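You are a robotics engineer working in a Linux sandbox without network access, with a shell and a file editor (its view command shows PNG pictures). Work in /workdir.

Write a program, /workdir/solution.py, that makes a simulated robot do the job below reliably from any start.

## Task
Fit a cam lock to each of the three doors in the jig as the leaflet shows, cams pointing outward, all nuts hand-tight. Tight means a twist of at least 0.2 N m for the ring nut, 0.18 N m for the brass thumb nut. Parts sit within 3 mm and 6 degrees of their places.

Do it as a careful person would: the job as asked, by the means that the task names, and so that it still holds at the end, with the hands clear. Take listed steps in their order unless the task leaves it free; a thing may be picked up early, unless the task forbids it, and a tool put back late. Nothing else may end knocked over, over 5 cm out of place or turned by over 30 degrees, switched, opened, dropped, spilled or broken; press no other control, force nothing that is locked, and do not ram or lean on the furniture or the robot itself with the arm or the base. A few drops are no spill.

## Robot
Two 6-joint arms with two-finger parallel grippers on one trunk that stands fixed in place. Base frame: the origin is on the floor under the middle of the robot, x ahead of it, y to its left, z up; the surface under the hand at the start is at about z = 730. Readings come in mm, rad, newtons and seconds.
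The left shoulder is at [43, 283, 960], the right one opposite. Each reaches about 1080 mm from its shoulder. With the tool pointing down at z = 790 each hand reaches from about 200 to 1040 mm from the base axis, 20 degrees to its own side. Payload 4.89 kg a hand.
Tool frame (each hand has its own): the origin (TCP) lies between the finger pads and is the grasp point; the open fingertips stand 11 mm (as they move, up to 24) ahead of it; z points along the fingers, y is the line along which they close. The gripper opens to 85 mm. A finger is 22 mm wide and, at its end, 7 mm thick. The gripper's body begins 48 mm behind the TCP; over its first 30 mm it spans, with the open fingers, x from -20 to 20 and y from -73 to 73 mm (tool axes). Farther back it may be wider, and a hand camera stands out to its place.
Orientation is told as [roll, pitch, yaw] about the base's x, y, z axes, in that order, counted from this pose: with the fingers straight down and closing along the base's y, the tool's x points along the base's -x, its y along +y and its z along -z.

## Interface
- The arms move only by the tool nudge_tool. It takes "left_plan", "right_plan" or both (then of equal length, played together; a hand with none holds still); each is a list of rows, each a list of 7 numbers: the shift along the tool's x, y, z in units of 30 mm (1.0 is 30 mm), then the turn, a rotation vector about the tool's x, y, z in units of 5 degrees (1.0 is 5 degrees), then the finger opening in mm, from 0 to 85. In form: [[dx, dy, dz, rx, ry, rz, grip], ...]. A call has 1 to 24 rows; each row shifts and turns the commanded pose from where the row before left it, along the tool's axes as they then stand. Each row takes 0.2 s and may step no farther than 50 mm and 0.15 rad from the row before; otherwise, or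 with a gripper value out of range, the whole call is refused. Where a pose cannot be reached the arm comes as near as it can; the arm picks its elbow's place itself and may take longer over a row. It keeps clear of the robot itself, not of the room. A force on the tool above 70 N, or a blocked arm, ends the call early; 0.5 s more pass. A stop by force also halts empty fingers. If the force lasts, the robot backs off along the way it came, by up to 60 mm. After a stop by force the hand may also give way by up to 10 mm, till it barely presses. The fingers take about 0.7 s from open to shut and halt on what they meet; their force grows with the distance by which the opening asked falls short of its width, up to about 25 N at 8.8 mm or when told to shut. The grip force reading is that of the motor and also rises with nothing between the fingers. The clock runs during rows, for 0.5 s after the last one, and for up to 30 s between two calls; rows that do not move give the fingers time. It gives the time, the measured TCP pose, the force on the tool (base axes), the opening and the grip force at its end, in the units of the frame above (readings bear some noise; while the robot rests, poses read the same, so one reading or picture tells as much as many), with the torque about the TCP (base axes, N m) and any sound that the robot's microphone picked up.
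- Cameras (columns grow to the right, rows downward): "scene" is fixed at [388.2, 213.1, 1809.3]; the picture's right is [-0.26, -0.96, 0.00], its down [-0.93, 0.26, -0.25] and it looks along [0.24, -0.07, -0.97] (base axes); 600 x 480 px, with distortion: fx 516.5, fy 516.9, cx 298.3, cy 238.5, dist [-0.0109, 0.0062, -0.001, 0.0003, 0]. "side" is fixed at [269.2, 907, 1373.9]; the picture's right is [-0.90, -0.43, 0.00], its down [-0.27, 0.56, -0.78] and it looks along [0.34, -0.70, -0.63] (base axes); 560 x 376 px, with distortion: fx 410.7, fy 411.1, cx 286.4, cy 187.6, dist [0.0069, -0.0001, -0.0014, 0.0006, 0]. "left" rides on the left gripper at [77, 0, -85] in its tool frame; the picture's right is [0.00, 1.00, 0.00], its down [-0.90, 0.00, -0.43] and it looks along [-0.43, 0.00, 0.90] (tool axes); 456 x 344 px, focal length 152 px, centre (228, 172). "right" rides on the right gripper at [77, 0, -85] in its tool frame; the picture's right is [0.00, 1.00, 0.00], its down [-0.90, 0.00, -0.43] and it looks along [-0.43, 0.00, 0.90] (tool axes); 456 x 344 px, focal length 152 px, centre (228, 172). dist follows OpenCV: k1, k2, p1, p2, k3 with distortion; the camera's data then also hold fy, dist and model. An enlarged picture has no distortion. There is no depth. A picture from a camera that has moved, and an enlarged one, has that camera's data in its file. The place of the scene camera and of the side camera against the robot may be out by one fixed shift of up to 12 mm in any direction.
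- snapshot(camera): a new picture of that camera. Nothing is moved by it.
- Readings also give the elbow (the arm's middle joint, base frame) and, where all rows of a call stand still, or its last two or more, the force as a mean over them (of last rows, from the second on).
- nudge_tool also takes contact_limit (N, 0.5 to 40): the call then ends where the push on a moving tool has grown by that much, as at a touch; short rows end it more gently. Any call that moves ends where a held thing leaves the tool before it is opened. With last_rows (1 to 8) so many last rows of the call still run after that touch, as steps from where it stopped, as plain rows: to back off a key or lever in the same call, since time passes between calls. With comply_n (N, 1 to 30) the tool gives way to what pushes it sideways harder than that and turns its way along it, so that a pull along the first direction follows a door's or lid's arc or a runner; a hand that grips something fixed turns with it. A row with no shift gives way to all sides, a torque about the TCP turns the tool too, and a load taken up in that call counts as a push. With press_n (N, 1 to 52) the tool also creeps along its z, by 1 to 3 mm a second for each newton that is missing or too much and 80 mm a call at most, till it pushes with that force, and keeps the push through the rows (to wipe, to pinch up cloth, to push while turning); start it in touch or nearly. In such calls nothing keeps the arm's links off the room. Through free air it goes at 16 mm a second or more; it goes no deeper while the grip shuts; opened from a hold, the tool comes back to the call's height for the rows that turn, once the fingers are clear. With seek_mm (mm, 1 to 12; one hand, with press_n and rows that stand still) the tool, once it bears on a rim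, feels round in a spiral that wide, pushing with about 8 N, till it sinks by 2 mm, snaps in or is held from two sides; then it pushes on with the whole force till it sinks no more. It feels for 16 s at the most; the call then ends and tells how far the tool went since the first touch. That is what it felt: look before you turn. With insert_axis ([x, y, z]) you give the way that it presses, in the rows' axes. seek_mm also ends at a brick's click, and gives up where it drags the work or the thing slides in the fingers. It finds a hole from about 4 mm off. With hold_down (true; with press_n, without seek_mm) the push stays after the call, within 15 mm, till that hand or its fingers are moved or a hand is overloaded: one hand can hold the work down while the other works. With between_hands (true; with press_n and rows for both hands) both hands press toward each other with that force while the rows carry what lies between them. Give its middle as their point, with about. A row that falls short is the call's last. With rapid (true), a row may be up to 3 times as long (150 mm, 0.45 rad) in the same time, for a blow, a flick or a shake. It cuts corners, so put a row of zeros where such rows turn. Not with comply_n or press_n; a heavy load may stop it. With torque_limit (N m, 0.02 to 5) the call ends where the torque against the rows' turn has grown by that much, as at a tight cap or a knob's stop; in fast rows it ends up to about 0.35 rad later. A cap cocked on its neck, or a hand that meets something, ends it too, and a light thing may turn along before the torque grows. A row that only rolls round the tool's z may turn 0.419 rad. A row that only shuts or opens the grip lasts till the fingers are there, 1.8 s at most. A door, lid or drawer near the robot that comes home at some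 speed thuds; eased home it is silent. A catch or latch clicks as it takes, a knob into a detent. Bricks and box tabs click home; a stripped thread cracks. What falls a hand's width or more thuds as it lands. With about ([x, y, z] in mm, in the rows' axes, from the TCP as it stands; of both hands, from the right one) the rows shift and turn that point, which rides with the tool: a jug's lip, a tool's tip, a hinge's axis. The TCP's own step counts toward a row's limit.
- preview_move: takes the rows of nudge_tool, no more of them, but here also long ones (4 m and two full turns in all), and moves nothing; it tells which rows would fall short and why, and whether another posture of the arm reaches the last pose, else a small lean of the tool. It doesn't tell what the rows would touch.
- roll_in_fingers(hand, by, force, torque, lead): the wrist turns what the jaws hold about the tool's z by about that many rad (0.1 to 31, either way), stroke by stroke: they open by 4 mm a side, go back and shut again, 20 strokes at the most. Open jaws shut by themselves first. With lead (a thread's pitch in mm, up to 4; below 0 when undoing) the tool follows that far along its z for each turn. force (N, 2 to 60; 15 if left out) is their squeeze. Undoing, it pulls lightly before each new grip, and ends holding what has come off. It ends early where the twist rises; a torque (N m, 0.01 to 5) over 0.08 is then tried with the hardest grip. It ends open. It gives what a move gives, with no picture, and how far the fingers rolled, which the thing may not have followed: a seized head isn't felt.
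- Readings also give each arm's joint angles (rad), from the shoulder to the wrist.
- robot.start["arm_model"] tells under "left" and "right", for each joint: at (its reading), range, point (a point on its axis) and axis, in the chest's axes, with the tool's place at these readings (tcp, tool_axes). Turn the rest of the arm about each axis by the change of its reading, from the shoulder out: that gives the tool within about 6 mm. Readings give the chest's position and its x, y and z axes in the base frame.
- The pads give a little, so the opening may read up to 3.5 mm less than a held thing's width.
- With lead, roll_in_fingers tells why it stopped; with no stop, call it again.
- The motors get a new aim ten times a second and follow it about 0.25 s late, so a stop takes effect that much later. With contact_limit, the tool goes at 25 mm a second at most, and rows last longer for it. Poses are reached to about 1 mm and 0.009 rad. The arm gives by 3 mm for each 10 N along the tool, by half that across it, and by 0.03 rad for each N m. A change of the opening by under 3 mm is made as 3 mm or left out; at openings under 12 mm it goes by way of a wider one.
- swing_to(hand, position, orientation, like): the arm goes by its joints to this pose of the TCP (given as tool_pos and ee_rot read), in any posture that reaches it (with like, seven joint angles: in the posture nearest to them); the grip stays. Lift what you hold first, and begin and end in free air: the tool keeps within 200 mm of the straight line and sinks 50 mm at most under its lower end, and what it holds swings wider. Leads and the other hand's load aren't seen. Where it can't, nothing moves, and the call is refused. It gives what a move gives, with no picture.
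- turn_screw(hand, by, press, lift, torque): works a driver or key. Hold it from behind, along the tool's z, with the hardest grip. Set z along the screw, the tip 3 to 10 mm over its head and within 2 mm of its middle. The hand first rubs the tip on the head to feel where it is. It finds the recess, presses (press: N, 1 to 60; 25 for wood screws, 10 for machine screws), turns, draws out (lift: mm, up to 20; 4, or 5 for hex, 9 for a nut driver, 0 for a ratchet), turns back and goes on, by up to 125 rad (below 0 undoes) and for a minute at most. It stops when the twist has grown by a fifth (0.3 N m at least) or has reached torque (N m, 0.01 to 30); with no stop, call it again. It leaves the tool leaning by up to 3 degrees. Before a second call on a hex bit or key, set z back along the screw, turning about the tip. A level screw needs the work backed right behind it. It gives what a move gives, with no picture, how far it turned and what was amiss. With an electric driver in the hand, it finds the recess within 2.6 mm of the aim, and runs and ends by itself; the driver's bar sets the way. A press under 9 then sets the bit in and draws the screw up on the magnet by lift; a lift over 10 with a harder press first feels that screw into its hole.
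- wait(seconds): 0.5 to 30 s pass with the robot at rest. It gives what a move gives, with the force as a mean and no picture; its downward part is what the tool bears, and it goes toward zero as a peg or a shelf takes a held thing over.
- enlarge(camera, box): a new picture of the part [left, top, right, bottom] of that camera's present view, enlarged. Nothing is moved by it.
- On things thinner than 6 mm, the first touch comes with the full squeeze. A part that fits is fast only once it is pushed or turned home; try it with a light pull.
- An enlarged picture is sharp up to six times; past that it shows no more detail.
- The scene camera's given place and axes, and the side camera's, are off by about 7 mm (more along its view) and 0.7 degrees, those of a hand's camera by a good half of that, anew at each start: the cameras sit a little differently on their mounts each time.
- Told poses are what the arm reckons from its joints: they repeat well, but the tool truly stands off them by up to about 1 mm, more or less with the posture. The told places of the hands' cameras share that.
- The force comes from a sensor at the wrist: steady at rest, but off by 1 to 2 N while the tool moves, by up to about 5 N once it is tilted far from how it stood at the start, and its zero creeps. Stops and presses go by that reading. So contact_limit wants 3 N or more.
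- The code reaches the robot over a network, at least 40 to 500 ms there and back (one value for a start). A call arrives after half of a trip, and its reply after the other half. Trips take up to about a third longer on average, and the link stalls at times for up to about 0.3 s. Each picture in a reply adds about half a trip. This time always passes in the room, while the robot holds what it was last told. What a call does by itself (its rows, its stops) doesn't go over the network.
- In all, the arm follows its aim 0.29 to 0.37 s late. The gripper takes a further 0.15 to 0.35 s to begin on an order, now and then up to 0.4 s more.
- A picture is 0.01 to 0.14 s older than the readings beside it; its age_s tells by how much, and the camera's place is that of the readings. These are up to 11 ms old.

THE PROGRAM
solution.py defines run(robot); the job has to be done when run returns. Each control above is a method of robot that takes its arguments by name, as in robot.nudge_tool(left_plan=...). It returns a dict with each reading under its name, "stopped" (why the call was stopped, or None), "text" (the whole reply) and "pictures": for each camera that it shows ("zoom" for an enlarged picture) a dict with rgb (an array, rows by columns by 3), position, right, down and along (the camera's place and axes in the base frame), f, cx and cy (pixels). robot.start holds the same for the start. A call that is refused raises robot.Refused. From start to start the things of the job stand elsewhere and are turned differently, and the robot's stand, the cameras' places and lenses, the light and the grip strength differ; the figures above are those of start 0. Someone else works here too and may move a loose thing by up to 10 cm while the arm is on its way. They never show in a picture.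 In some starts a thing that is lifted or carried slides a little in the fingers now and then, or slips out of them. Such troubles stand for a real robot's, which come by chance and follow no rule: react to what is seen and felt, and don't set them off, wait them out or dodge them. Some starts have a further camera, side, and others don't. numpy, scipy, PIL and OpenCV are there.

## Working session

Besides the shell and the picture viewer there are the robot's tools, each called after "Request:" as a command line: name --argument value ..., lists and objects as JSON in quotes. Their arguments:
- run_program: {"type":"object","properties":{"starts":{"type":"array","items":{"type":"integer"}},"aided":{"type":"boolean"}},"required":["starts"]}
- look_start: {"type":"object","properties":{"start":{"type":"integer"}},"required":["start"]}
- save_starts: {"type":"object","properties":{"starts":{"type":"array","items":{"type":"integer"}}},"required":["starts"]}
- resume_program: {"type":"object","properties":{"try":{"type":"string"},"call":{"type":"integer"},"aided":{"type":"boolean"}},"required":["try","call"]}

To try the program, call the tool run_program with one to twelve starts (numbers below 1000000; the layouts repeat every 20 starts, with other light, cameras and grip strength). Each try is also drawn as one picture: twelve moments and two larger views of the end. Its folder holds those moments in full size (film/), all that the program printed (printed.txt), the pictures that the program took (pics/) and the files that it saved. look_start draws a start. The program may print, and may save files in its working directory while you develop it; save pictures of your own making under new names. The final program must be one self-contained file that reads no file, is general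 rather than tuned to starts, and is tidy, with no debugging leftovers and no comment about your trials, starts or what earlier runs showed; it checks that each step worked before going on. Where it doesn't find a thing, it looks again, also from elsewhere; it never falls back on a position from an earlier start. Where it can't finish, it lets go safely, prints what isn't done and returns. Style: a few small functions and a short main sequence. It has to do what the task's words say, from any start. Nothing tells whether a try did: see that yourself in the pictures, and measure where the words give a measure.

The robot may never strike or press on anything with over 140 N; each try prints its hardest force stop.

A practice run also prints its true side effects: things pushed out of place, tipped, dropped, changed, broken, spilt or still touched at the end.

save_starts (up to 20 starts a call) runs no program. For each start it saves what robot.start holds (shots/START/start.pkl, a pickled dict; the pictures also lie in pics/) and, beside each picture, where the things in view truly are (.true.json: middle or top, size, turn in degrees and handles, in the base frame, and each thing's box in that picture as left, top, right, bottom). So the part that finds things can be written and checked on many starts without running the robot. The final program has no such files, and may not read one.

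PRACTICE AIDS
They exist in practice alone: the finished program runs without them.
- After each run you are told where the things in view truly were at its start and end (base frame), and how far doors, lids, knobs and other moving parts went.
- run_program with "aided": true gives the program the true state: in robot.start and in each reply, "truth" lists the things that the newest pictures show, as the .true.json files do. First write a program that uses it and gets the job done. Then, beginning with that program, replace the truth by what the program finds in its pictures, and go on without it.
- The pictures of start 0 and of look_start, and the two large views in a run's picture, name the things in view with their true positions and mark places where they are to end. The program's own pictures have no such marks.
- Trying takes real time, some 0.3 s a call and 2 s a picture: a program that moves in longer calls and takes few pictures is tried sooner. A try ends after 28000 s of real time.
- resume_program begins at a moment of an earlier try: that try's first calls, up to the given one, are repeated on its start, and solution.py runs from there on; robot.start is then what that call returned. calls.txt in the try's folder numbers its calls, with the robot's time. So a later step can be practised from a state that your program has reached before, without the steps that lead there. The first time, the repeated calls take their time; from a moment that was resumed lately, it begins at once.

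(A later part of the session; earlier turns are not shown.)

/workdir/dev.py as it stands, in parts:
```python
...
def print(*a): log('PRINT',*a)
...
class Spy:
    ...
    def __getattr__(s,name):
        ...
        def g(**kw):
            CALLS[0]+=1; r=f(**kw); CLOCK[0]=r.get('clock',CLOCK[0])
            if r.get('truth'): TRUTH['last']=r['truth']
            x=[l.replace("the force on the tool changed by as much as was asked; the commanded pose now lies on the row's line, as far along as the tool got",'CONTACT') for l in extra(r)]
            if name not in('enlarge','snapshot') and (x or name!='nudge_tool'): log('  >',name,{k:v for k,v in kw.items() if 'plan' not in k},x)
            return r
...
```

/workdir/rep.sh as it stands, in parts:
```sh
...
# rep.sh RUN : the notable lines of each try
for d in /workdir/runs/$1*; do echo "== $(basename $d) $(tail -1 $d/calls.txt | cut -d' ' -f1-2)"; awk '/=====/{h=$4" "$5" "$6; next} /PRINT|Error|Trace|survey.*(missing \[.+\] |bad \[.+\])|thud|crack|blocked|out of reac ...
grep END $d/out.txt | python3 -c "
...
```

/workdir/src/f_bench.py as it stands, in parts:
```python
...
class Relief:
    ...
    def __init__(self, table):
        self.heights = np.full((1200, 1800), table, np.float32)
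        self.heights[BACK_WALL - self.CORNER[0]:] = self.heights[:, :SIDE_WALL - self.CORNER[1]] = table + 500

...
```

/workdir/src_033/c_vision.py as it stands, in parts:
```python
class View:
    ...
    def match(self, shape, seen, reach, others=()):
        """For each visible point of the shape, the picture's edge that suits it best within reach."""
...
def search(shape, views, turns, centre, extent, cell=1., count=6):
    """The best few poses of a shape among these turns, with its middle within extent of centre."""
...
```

```bash
cd /workdir && grep -v "STATE\|hold \|plan right None\|plan left None\|locate lock\|locate thumb" runs/036_start206/out.txt | sed 's/np.float32//g; s/; the commanded.*//; s/(right hand): //; s/nudge_tool//' | cut -c1-140 | awk '$1>=631' | head -60; echo; python3 - <<'E'
import glob,re,collections
c=collections.Counter()
for f in sorted(glob.glob('/workdir/runs/02[39]_*/out.txt')+glob.glob('/workdir/runs/03[01]_*/out.txt')):
    last=None
    for l in open(f):
        m=re.match(r'(\d+) \d+ locate (.*)',l)
        if m:
            if m[1]==last:
                c['NONE' in l]+=1
                if 'NONE' in l: print(f[14:-8],l.strip(),'| after',prev[:70])
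            else: prev=m[2]
            last=m[1]
print(c)
E
```

```text
631 924 shoved cam [765.4 -45.6 740.4] t1.3 y-102.2 | true d[-8.4 -0.4 -6.4] y-103.0 t0
639 940 locate cam [757.  -46.2 733.9] t1.8 y-102.9 | true d[-0.   0.2  0.1] y-103.0 t0 [0.55]
639 940 plan left open 32 lean 0 slant 2 roll -12 tip [0.  0.  1.5]
644 949 picked [769.8 -49.  756.1] F[-0.5  0.2  1.1] T[-0.02 -0.08  0.01] w20.0/22
646 951 PRINT fetched at attempt 1
646 951 ===== drop 2 [18.97  3.67  2.  ] 164.17
703 1030 survey 15 missing [] bad []
709 1039 locate cam [677.7 -89.4 741.8] t1.6 y75.0 | true d[ 0.3 -0.6  0.2] y75.0 t0 [0.56]
709 1039 locate cam [ 645.8 -129.9  748.8] t2.4 y-89.5 | true d[ 0.2 -0.1  0.2] y-90.0 t0 [0.59]
709 1039 plan left open 32 lean 42 slant 40 roll 165 tip [-0.  -5.2 14.8]
719 1060 PRINT the fingers did not close on the cam
773 1130 survey 15 missing [] bad []
779 1139 locate cam [676.1 -96.5 741.5] t1.5 y72.8 | true d[-0.1 -0.5  0.5] y73.0 t0 [0.56]
779 1139 locate cam [ 645.8 -129.9  748.7] t2.4 y-89.5 | true d[ 0.2 -0.1  0.3] y-90.0 t0 [0.59]
779 1139 plan right open 27 lean 54 slant 52 roll -147 tip [-0.  -4.1 16.8]
786 1155 locate cam [675.6 -96.3 741.4] t1.1 y72.8 | true d[ 0.4 -0.7  0.6] y73.0 t0 [0.54]
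786 1155 locate cam [ 645.4 -129.7  748.4] t1.4 y-89.5 | true d[ 0.6 -0.3  0.6] y-90.0 t0 [0.57]
786 1155 plan right open 32 lean 54 slant 53 roll -147 tip [-0.  -4.1 16.8]
792 1170   >  {} ['stopped in row 2 the held thing left the tool
793 1172 PRINT the fingers did not close on the cam
1030 1521 locate cam [ 645.4 -129.7  748.7] t1.4 y-89.8 | true d[ 0.6 -0.3  0.3] y-90.0 t0 [0.56]
1030 1521 locate cam [675.6 -99.2 741.7] t0.9 y80.1 | true d[ 0.4 -0.8  0.3] y80.0 t0 [0.6]
1036 1528 locate cam [ 645.4 -191.8  748.8] t1.4 y-89.7 | true d[ 0.6 -0.2  0.2] y-90.0 t0 [0.56]
1036 1528 locate ring nut [ 674.5 -227.7  742.9] t0.5 y30.6 | true d[ 0.5 -0.3 -0.9] y-89.0 t0 [0.69]
1042 1536 locate cam [675.5 -99.4 741.8] t1.4 y80.3 | true d[ 0.5 -0.6  0.2] y80.0 t0 [0.55]
1042 1536 locate cam [ 645.4 -129.9  748.8] t1.1 y-89.5 | true d[ 0.6 -0.1  0.2] y-90.0 t0 [0.58]
1054 1550 locate ring nut [576.6 -67.7 742.6] t0.8 y30.0 | true d[ 0.4 -0.3 -0.6] y-90.0 t0 [0.64]
1060 1558 locate ring nut [ 576.6 -129.8  742.8] t0.4 y30.1 | true d[ 0.4 -0.2 -0.8] y-90.0 t0 [0.66]
1066 1564 locate ring nut [576.5 -67.7 742.4] t0.6 y30.1 | true d[ 0.5 -0.3 -0.4] y-90.0 t0 [0.7]
1072 1573 locate ring nut [ 674.7 -227.7  742.3] t0.7 y30.5 | true d[ 0.3 -0.3 -0.3] y-89.0 t0 [0.75]
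1072 1573 locate cam [ 645.5 -191.7  748.8] t1.6 y-89.9 | true d[ 0.5 -0.3  0.2] y-90.0 t0 [0.59]
1093 1606 survey 13 missing ['thumb nut', 'lock barrel'] bad []
1099 1613 locate cam [675.5 -99.4 741.7] t1.5 y80.4 | true d[ 0.5 -0.6  0.3] y80.0 t0 [0.56]
1099 1613 locate cam [ 645.4 -129.9  748.7] t0.9 y-89.6 | true d[ 0.6 -0.1  0.3] y-90.0 t0 [0.57]
1099 1613 shove plan right ['[635.5 -99.1 764.2] t180.0 y-180.0', '[706.5 -99.1 764.2] t180.0 y-180.0']
1109 1636 shoved cam [740.8 -99.8 740.8] t1.5 y80.4 | true d[ 1.2  2.8 -0.8] y90.0 t14
1115 1641 locate cam [741.9 -97.1 739.7] t13.5 y89.7 | true d[0.1 0.1 0.3] y90.0 t14 [0.52]
1115 1641 plan right open 32 lean 0 slant 14 roll 14 tip [0.  0.  1.5]
1120 1651 picked [733.1 -96.9 764.2] F[ 0.9 -0.9  2.2] T[ 0.13  0.06 -0.03] w20.0/23
1122 1653 PRINT fetched at attempt 3
1122 1653 ===== drop 3 [-16.03   0.18   2.  ] -2.93
1179 1729 survey 15 missing [] bad []
1185 1737 locate cam [646.5 -51.5 742.2] t1.3 y-92.0 | true d[ 0.5 -0.5 -0.2] y-92.0 t0 [0.57]
1185 1737 plan left open 32 lean 48 slant 49 roll 156 tip [ 0.   4.7 15.9]
1195 1758 PRINT the fingers did not close on the cam
1249 1826 survey 15 missing [] bad []
1255 1834 locate cam [646.4 -44.1 742. ] t2.2 y-84.8 | true d[-0.4  0.1 -0. ] y-85.0 t0 [0.54]
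1255 1834 plan left open 27 lean 24 slant 23 roll -28 tip [-0.  -0.4  6.8]
1260 1844 picked [668.9 -43.1 767.8] F[ 0.2 -0.4  0.4] T[ 0.08  0.   -0.03] w20.0/23
1262 1850   >  {'contact_limit': 4} ['stopped in row 10 (left hand): CONTACT']
1264 1853 put down cam [646.7  22.7 733.9] t0.3 y-100.2 | true d[-0.7  0.3  0.1] y-101.0 t0
1270 1859 locate cam [646.4  23.  733.8] t1.6 y-100.3 | true d[-0.4  0.   0.2] y-101.0 t0 [0.6]
1270 1859 plan left open 32 lean 0 slant 2 roll -13 tip [0.  0.  1.5]
1278 1873 picked [659.8  21.  755.7] F[-0.9 -0.2  1.1] T[ 0.06 -0.13  0.01] w20.0/23
1279 1874   >  {} ['stopped in row 5 (left hand): the held thing left the tool
1279 1874 PRINT the left arm was stopped in row 5 (left hand): the held thing left the tool
1468 2162 survey 15 missing [] bad []
1474 2170 locate cam [644.7  34.5 734.3] t3.5 y-59.9 | true d[ 0.3 -0.5 -0.3] y-60.0 t0 [0.53]
1474 2170 plan left open 32 lean 0 slant 3 roll -53 tip [0.  0.  1.5]
1482 2184 picked [656.9  40.9 755.6] F[-1.3 -0.9  0.9] T[ 0.14 -0.21 -0.03] w20.5/23

023_start116 1836 2496 locate ring nut NONE [0.21] | after cam [ 646.3 -192.5  748.5] t3.7 y-90.5 | true d[-0.3  0.5  0.5] y-90.0
023_start116 1974 2663 locate ring nut NONE [0.19] | after cam [ 646.2 -192.5  749. ] t4.0 y-90.6 | true d[-0.2  0.5 -0. ] y-90.0
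023_start116 2035 2724 locate ring nut NONE [0.22] | after cam [ 646.5 -192.4  748.4] t3.7 y-90.7 | true d[-0.5  0.4  0.6] y-90.0
023_start116 2170 2869 locate ring nut NONE [0.2] | after cam [ 646.3 -192.4  749. ] t3.5 y-90.6 | true d[-0.3  0.4  0. ] y-90.0
023_start123 563 761 locate ring nut NONE [0.21] | after cam [683.5 -67.3 748.4] t2.9 y-88.7 | true d[0.5 0.3 0.6] y-89.0 t0 [0
023_start123 809 1107 locate ring nut NONE [0.19] | after cam [ 685.  -129.3  748.5] t3.5 y-88.8 | true d[-0.   0.3  0.5] y-89.0
023_start123 815 1114 locate ring nut NONE [0.21] | after cam [683.5 -67.3 748.5] t3.2 y-88.8 | true d[0.5 0.3 0.5] y-89.0 t0 [0
023_start123 1030 1419 locate ring nut NONE [0.25] | after cam [ 685.4 -129.3  748. ] t4.0 y-89.0 | true d[-0.4  0.3  1. ] y-89.0
023_start123 1500 2080 locate ring nut NONE [0.21] | after cam [ 685.  -129.2  748.4] t3.5 y-89.0 | true d[-0.   0.2  0.6] y-89.0
023_start123 1506 2086 locate ring nut NONE [0.26] | after cam [683.6 -67.3 748.2] t2.7 y-88.6 | true d[0.4 0.3 0.8] y-89.0 t0 [0
023_start123 1877 2685 locate ring nut NONE [0.26] | after cam [ 685.2 -129.2  748.3] t3.8 y-89.0 | true d[-0.2  0.2  0.7] y-89.0
023_start123 2363 3343 locate ring nut NONE [0.25] | after cam [ 685.1 -129.3  748.5] t3.9 y-89.0 | true d[-0.1  0.3  0.5] y-89.0
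023_start124 268 392 locate ring nut NONE [0.17] | after lock barrel [757.4 -17.5 760.2] t0.1 y90.2 | true d[-0.4 -0.5 -0.2] y-
023_start124 301 448 locate lock barrel NONE [0.19] | after lock barrel [757.  -79.6 760.3] t0.3 y91.3 | true d[ 0.  -0.4 -0.3] y-
029_start126 215 439 locate lock barrel NONE [0.19] | after lock barrel [ 767.7 -177.6  738.1] t100.3 y-176.5 | true d[ 0.3 -0.4 -
030_start141 632 1130 locate thumb nut NONE [0.31] | after cam [696.8 -67.7 747.8] t3.1 y-90.8 | true d[-0.8 -0.3  1.2] y-90.0 t0
030_start143 570 798 locate ring nut NONE [0.15] | after cam [ 686.9 -191.4  748.1] t3.9 y-90.1 | true d[0.1 0.4 0.9] y-89.0 t0
030_start143 570 798 locate thumb nut NONE [0.26] | after cam [ 686.9 -191.4  748.1] t3.9 y-90.1 | true d[0.1 0.4 0.9] y-89.0 t0
031_start158 74 159 locate cam NONE [0.55] | after lock barrel [ 757.  -180.1  760.2] t0.2 y89.4 | true d[-0.   0.1 -0.2]
031_start159 572 1186 locate cam NONE [0.58] | after ring nut [ 804.  -193.5  742.4] t1.0 y-2.0 | true d[-0.  -0.5 -0.4] y1
Counter({False: 123, True: 20})
```

```bash
cd /workdir && python3 - <<'E'
import glob,re,collections,numpy as np
top={'cam':7.7,'ring nut':9,'thumb nut':12}; c=collections.defaultdict(collections.Counter)
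for f in sorted(glob.glob('/workdir/runs/02[239]_*/out.txt')+glob.glob('/workdir/runs/03[016]_*/out.txt')):
    last=None; plan=None
    for l in open(f):
        m=re.match(r'(\d+) \d+ locate (cam|ring nut|thumb nut|lock barrel|door)',l)
        if m and m[1]!=last: kind,last=m[2],m[1]
        m=re.search(r'plan \w+ open \d+ lean (\S+) slant \S+ roll \S+ tip \[(.*?)\]',l)
        if m:
            L=np.radians(float(m[1])); z=float(m[2].split()[-1])
            plan=(kind,int((top[kind]-z+11*np.sin(L))/(np.sin(L)+np.cos(L))//1)) if kind in top and L<1.5 else None
        elif plan and ('picked' in l or 'PRINT' in l):
            c[plan]['ok' if 'picked' in l else 'close' if 'did not close' in l else 'way' if 'in the way' in l else 'other']+=1; plan=None
for k in sorted(c): print(k,dict(c[k]))
E
```

```text
('cam', -1) {'close': 5}
('cam', 0) {'close': 2}
('cam', 1) {'close': 1}
('cam', 3) {'ok': 2}
('cam', 4) {'ok': 4, 'close': 1}
('cam', 5) {'ok': 2}
('cam', 6) {'ok': 11}
('cam', 7) {'ok': 130}
('ring nut', 3) {'ok': 1}
('ring nut', 4) {'ok': 13}
('ring nut', 5) {'ok': 31, 'other': 1}
('ring nut', 6) {'ok': 47, 'other': 2}
('ring nut', 7) {'ok': 93, 'close': 1}
('thumb nut', 3) {'ok': 1}
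('thumb nut', 6) {'ok': 18}
('thumb nut', 7) {'ok': 12}
('thumb nut', 8) {'ok': 28, 'way': 1}
('thumb nut', 9) {'ok': 120}
```

```bash
cd /workdir && ls && wc -l src/*.py && cat build.sh && cat src/a_head.py src/g_grasp.py
```

```text
__pycache__
build.sh
dev.py
dev_collect.py
ds.py
e1.py
e2.py
ed.py
hm.py
listt.py
lv.py
meas.py
mont.py
off.py
old
pics
reach.py
rep.sh
runs
shots
solution.py
src
src_031
src_033
start0
t1.py
t10.py
t11.py
t12.py
t13.py
t14.py
t15.py
t16.py
t17.py
t18.py
t19.py
t2.py
t20.py
t21.py
t22.py
t23.py
t24.py
t25.py
t26.py
t27.py
t28.py
t29.py
t2s.py
t3.py
t30.py
t31.py
t32.py
t33.py
t34.py
t35.py
t4.py
t40.py
t41.py
t42.py
t43.py
t44.py
t45.py
t46.py
t47.py
t5.py
t50.py
t51.py
t52.py
t53.py
t54.py
t55.py
t56.py
t57.py
t58.py
t59.py
t6.py
t60.py
t61.py
t62.py
t63.py
t64.py
t65.py
t66.py
t67.py
t68.py
t69.py
t7.py
t8.py
t9.py
tmp
vt.py
vw.py
x1.py
x2.py
x3.py
x4.py
x5.py
x6.py
x7.py
x8.py
   91 src/a_head.py
   39 src/b_cam.py
  287 src/c_vision.py
  164 src/d_arm.py
  164 src/e_parts.py
  356 src/f_bench.py
  193 src/g_grasp.py
  130 src/h_fit.py
   97 src/h_nuts.py
  116 src/i_main.py
 1637 total
#!/bin/bash
# build.sh [dev files...]: concatenate the sources (and dev add-ons) into solution.py
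cd /workdir; cat src/*.py "$@" > solution.py; python3 -m py_compile solution.py && wc -l solution.py
"""Fit a cam lock to each of the three doors in the jig, in the order of the leaflet.

The steps are: lock barrels into the jig, each door onto the station of its colour, ring nuts, cams, thumb nuts.
Things are found by laying the edges of their shapes on those in the pictures: first from afar with the scene
camera, then closely with a hand camera. The main sequence is at the end of the file.

Lengths are in mm and poses are 4 x 4 matrices in the base frame.
"""
import collections
import contextlib
import copy
import functools
import itertools
from dataclasses import dataclass

import cv2
import numpy as np
from scipy import ndimage
from scipy.spatial import ConvexHull
from scipy.spatial.transform import Rotation

DEG = np.pi / 180
UP = np.array([0., 0., 1.])


class Failed(Exception):
    """A step did not work."""


# ---------------------------------------------------------------- geometry

def shift(x=0., y=0., z=0.):
    pose = np.eye(4)
    pose[:3, 3] = x, y, z
    return pose


def turn(x=0., y=0., z=0.):
    pose = np.eye(4)
    pose[:3, :3] = Rotation.from_rotvec([x, y, z]).as_matrix()
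    return pose


def frame(origin, z, x):
    """The pose at origin with this z axis and its x axis as near to x as it can be."""
    z = unit(z)
    y = unit(np.cross(z, x))
    pose = np.eye(4)
    pose[:3] = np.c_[np.cross(y, z), y, z, origin]
    return pose


def mean_pose(poses):
    mean = np.mean(poses, 0)
    return frame(mean[:3, 3], mean[:3, 2], mean[:3, 0])


def unit(v):
    return v / np.maximum(np.linalg.norm(v, axis=-1, keepdims=True), 1e-9)


def apply(pose, points):
    return np.asarray(points, float) @ pose[:3, :3].T + pose[:3, 3]


def inverse(pose):
    return np.linalg.inv(pose)


def rotation_vector(pose):
    return Rotation.from_matrix(pose[:3, :3]).as_rotvec()


def tilt(pose):
    return np.arccos(np.clip(pose[2, 2], -1, 1))


def yaw(pose):
    return np.arctan2(pose[1, 0], pose[0, 0])


def wrap(angle, period=2 * np.pi):
    return (angle + period / 2) % period - period / 2


def heading(angle):
    return np.array([np.cos(angle), np.sin(angle), 0.])


def distance(a, b):
    return np.linalg.norm(np.subtract(a, b), axis=-1)


# ---------------------------------------------------------------- picking up and putting down

APPROACH = shift(z=-35)     # from where the hand goes straight for a part


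@dataclass
class Grasp:
    """A tool pose on a part, and the opening with which the fingers come to it."""
    tool: np.ndarray        # in the frame of the part
    opening: int


def grip_pose(kind, lean, aside=0.):
    """The tool pose, in the frame of a part, with the fingers leaning against its axis and moved aside."""
    sine, cosine = np.sin(lean * DEG), np.cos(lean * DEG)
    beyond, height = 3 * sine, kind.tips + 11 * abs(sine)
    if abs(lean) > 120:     # from its foot's side
        beyond, height = 8 * sine, 2 * kind.shape.middle[2] - height
    tips = frame((0, beyond, height), np.array([0, sine, -cosine]), np.array([0, cosine, sine]))
    return tips @ shift(np.copysign(aside, lean), 0, -fingertip(kind.width))


def plan_grasp(bench, arm, part, period, leans, asides=(0,), suits=lambda held: True):
    """The easiest of these grasps that touches nothing else, or None."""
    kind, choices = part.kind, []
    for spin, lean, aside in itertools.product(level(range(0, 360, period)), leans, asides):
        grip = spin @ grip_pose(kind, lean, aside)
        tool = part.pose @ grip
        slant = np.pi - tilt(tool)
        if slant < 54 * DEG and arm.reaches(tool) and arm.reaches(tool @ APPROACH) and suits(inverse(grip)):
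            cost = 2 * slant + abs(lean) / 60 + aside / 3 + 6 * abs(tool[2, 1]) + abs(arm.roll(tool)) / 3
            choices += [(cost + .7 * slack + (spare < 12) + (margin < 4), margin,
                         Grasp(grip @ shift(z=-slack), kind.width + spare))
                        for slack, spare, margin in itertools.product(range(4), (12, 7), (4, 1))]
    reliefs = {margin: bench.relief(margin, without=part) for margin in (4, 1)}
    for _, margin, grasp in sorted(choices, key=lambda choice: choice[0]):
        way_in = (part.pose @ grasp.tool @ shift(z=-back) for back in (0, 8, 17, 26, 35))
        if all(reliefs[margin].clearance(arm.body(pose, grasp.opening, kind.width)) > .7 for pose in way_in):
            return grasp
    return None


def pick_up(bench, arm, part, grasp, views):
    """Go to the part, see that it is still there, and grip it."""
    kind, others = part.kind, bench.hiding(part)
    arm.grip = grasp.opening
    bench.travel(arm, part.pose @ grasp.tool @ APPROACH)
    view = arm.camera.look(part.middle, kind.shape.radius + 12)
    part.pose = refine(kind.shape, views + [view], part.pose, (1, 1, 1, .02, .02, .02), CLOSE, others)
    if support(kind.shape, [view], part.pose, others) < .6 * kind.near:
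        raise Failed(f'the {kind.name} is no longer where it was')
    goal = part.pose @ grasp.tool
    arm.settle(goal @ APPROACH, .5)
    arm.move(goal, step=4, contact_limit=6)
    if distance(arm.tool[:3, 3], goal[:3, 3]) > 3:
        raise Failed(f'something is in the way of the {kind.name}')
    missed = (inverse(arm.tool) @ goal)[:3, 3]
    arm.set_grip(0)
    if not -2.6 < arm.width - kind.width < 3:
        arm.set_grip(grasp.opening)
        raise Failed(f'the fingers did not close on the {kind.name}')
    bench.loose.remove(part)
    arm.part, arm.held = part, shift(missed[0], 0, missed[2]) @ inverse(grasp.tool)


def check_hold(arm):
    """See that the part is still in the fingers as it was gripped, and just how it sits there."""
    kind, expected = arm.part.kind, arm.tool @ arm.held
    if arm.width < kind.width - 3:
        raise Failed(f'the {kind.name} slipped out of the fingers')
    middle = apply(expected, kind.shape.middle)
    views = [arm.camera.look(middle, kind.shape.radius + 12)]
    pose, backing = best_fit(kind.shape, views, [expected], spread=(.5, .3, .5, .003, .02, .003),
                             reaches=CLOSE, axes=arm.tool)
    pivot = frame(middle, arm.tool[:3, 2], arm.tool[:3, 0])
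    slides = [pivot @ turn(y=tip * DEG) @ shift(x, 0, z) @ inverse(pivot) @ expected
              for x, z, tip in itertools.product((-3, 0, 3), (0, 3, 6), (-12, 0, 12))]
    slid, more = best_fit(kind.shape, views, slides, spread=(3, .3, 3, .003, .15, .003),
                          reaches=(2, 1, .7, .4), axes=arm.tool)
    if more > 1.3 * backing:
        arm.held = inverse(arm.tool) @ slid
        raise Failed(f'the {kind.name} has slid in the fingers')
    arm.held = inverse(arm.tool) @ pose


def let_go(arm, opening):
    """Open the fingers and draw them back."""
    arm.part = None
    arm.set_grip(opening)
    arm.go(arm.tool @ APPROACH)


def free_places(bench, near):
    """Points on the bare bench that both arms reach with ease, nearest first."""
    relief = bench.relief(48)
    places = [np.array([x, y, bench.table]) for x in range(400, 720, 20) for y in range(-300, 320, 20)]
    places = [place for place in places if relief.at(place) < bench.table + 1
              and all(arm.stretch(arm.hand(place + 60 * UP)) < 735 for arm in bench.arms)]
    return sorted(places, key=lambda place: distance(place, near))


def release_poses(kind, held, lying):
    """The tool poses, over a point of the bench, in which to let go of a part that is held so."""
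    def resting(ways):
        return [shift(z=-apply(way, kind.shape.points)[:, 2].min()) @ way @ inverse(held) for way in ways]
    if lying:
        ways = [side @ turn(y=-98 * DEG) @ spin
                for side in level(range(0, 360, 30)) for spin in level(range(0, 360, 6))]
        return [pose for pose in resting(ways) if tilt(pose) > 108 * DEG]
    lean, closing = np.pi - tilt(held), inverse(held)[:3, 1]
    tip = np.clip(lean - 36 * DEG, 0, 0 if kind in (BARREL, DOOR) else 60 * DEG)    # a flat part settles on its foot
    tips = [turn(*closing * angle) for angle in ((tip, -tip) if lean < 155 * DEG else (np.pi,))]
    poses = resting(level(range(0, 360, 20)) @ max(tips, key=lambda way: tilt(way @ inverse(held))))
    return [shift(z=max(9 - apply(pose, PALM)[:, 2].min(), 0)) @ pose for pose in poses]


def put_down(bench, arm):
    """Set the held part on the bare bench: upright if the grasp allows it, else so that the next grasp does."""
    part, relief, opening = arm.part, bench.relief(8), arm.part.kind.width + 14
    lying = part.kind is BARREL and tilt(arm.held) < 110 * DEG
    rests = release_poses(part.kind, arm.held, lying)

    def possible(goal):
        placed, tools = goal @ arm.held, [goal]
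        if lying:       # the next grasp, also if the barrel rolls a little
            tools += [frame(apply(placed, 30 * UP) + 20 * UP, apply(turn(z=angle), -.7 * placed[:3, 2]) - UP, -UP)
                      for angle in (-.4, 0, .4)]
        return (all(arm.reaches(pose) for tool in tools for pose in (tool, shift(z=90) @ tool, tool @ APPROACH))
                and relief.clearance(apply(placed, part.kind.shape.points)) > -4
                and all(relief.clearance(arm.body(pose, opening, part.kind.width)) > -4
                        for tool in tools for pose in (tool, tool @ APPROACH)))

    def bother(goal):
        return (np.linalg.norm(rotation_vector(inverse(arm.tool) @ goal)) + abs(arm.roll(goal)) / 2 - 20 * tilt(goal)
                + 2 * abs(arm.wrist(goal[:3, 3], goal[:3, 2])[2] @ goal[:3, 2]))
    goals = (goal for place in free_places(bench, arm.tool[:3, 3])
             for goal in sorted((shift(*place) @ rest for rest in rests), key=bother) if possible(goal))
    goal = next(goals, None)
    if goal is None:
        raise Failed(f'there is no room for the {part.kind.name}')
    bench.travel(arm, shift(z=16) @ goal)
    arm.move(shift(z=-min(apply(goal, PALM)[:, 2].min() - bench.table - 9, 8)) @ goal, step=2, contact_limit=4)
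    part.pose = arm.tool @ arm.held
    part.pose[2, 3] -= max(part.middle[2] - bench.table - part.kind.shape.middle[2], 0)
    bench.loose.append(part)
    let_go(arm, opening)


def escapes(bench, part):
    """The directions and lengths by which a part can slide; first those that end where it has most room."""
    points, choices = part.points[::7], []
    bare, *roomy = (bench.relief(margin, without=part) for margin in (0, 6, 12, 24))
    for length, way in itertools.product(range(25, 140, 10), map(heading, np.arange(0, 360, 10) * DEG)):
        moved = points + np.outer(np.arange(0, length + 1, 5), way)[:, None]
        if moved[-1, :, 0].min() > 380 and np.mean(moved[..., 2] < bare.at(moved) - 2, 1).max() < .06:
            hemmed = np.mean([np.clip(relief.at(moved[-1]) - moved[-1, :, 2], 0, 15) for relief in roomy])
            choices.append((hemmed + length / 1000, way, length))
    return [choice[1:] for choice in sorted(choices, key=lambda choice: choice[0])]


def plan_shove(bench, arm, part):
    """The poses between which shut fingers can push a part to where it has room, and its shift; or None."""
    around, others, centre = bench.relief(2), bench.relief(2, without=part), part.points.mean(0)
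    for (way, length), aside in itertools.product(escapes(bench, part), (0, -4, 4, -8, 8)):
        line = frame(centre, -UP, way) @ shift(y=aside)
        along, across, down = apply(inverse(line), part.points).T
        met = along[(abs(across) < 7) & (down < 0)].min(initial=0)
        track = np.outer(np.linspace(along.min() - 15, met + length - 9, length // 8 + 3), way)
        poses = line @ shift(z=-fingertip(0)) @ level(range(0, 360, 90))
        for pose in sorted(poses, key=lambda pose: abs(arm.roll(pose))):
            body = arm.body(pose, 0, 0)
            lift = 2 - min(around.clearance(body + track[0]), *(others.clearance(body + step) for step in track))
            ends = [shift(*step + lift * UP) @ pose for step in track[[0, -1]]]
            if lift < -down.min() - 5 and all(arm.reaches(end) and arm.reaches(end @ APPROACH) for end in ends):
                return *ends, way * length
    return None


def shove(bench, arm, part, start, end, slide):
    """Push a part along the bench with shut fingers."""
    bench.use(arm)
    arm.grip = 0.
    bench.travel(arm, start @ APPROACH)
    arm.settle(start @ APPROACH, .5)
    arm.move(start, step=4, contact_limit=5)
    if distance(arm.tool[:3, 3], start[:3, 3]) < 3:
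        arm.move(end, step=4, contact_limit=8)
        part.pose = shift(*slide + (arm.tool - end)[:3, 3]) @ part.pose
        arm.move(shift(*-3 * unit(slide)) @ arm.tool)
    arm.go(arm.tool @ APPROACH)
    arm.set_grip(40)
```

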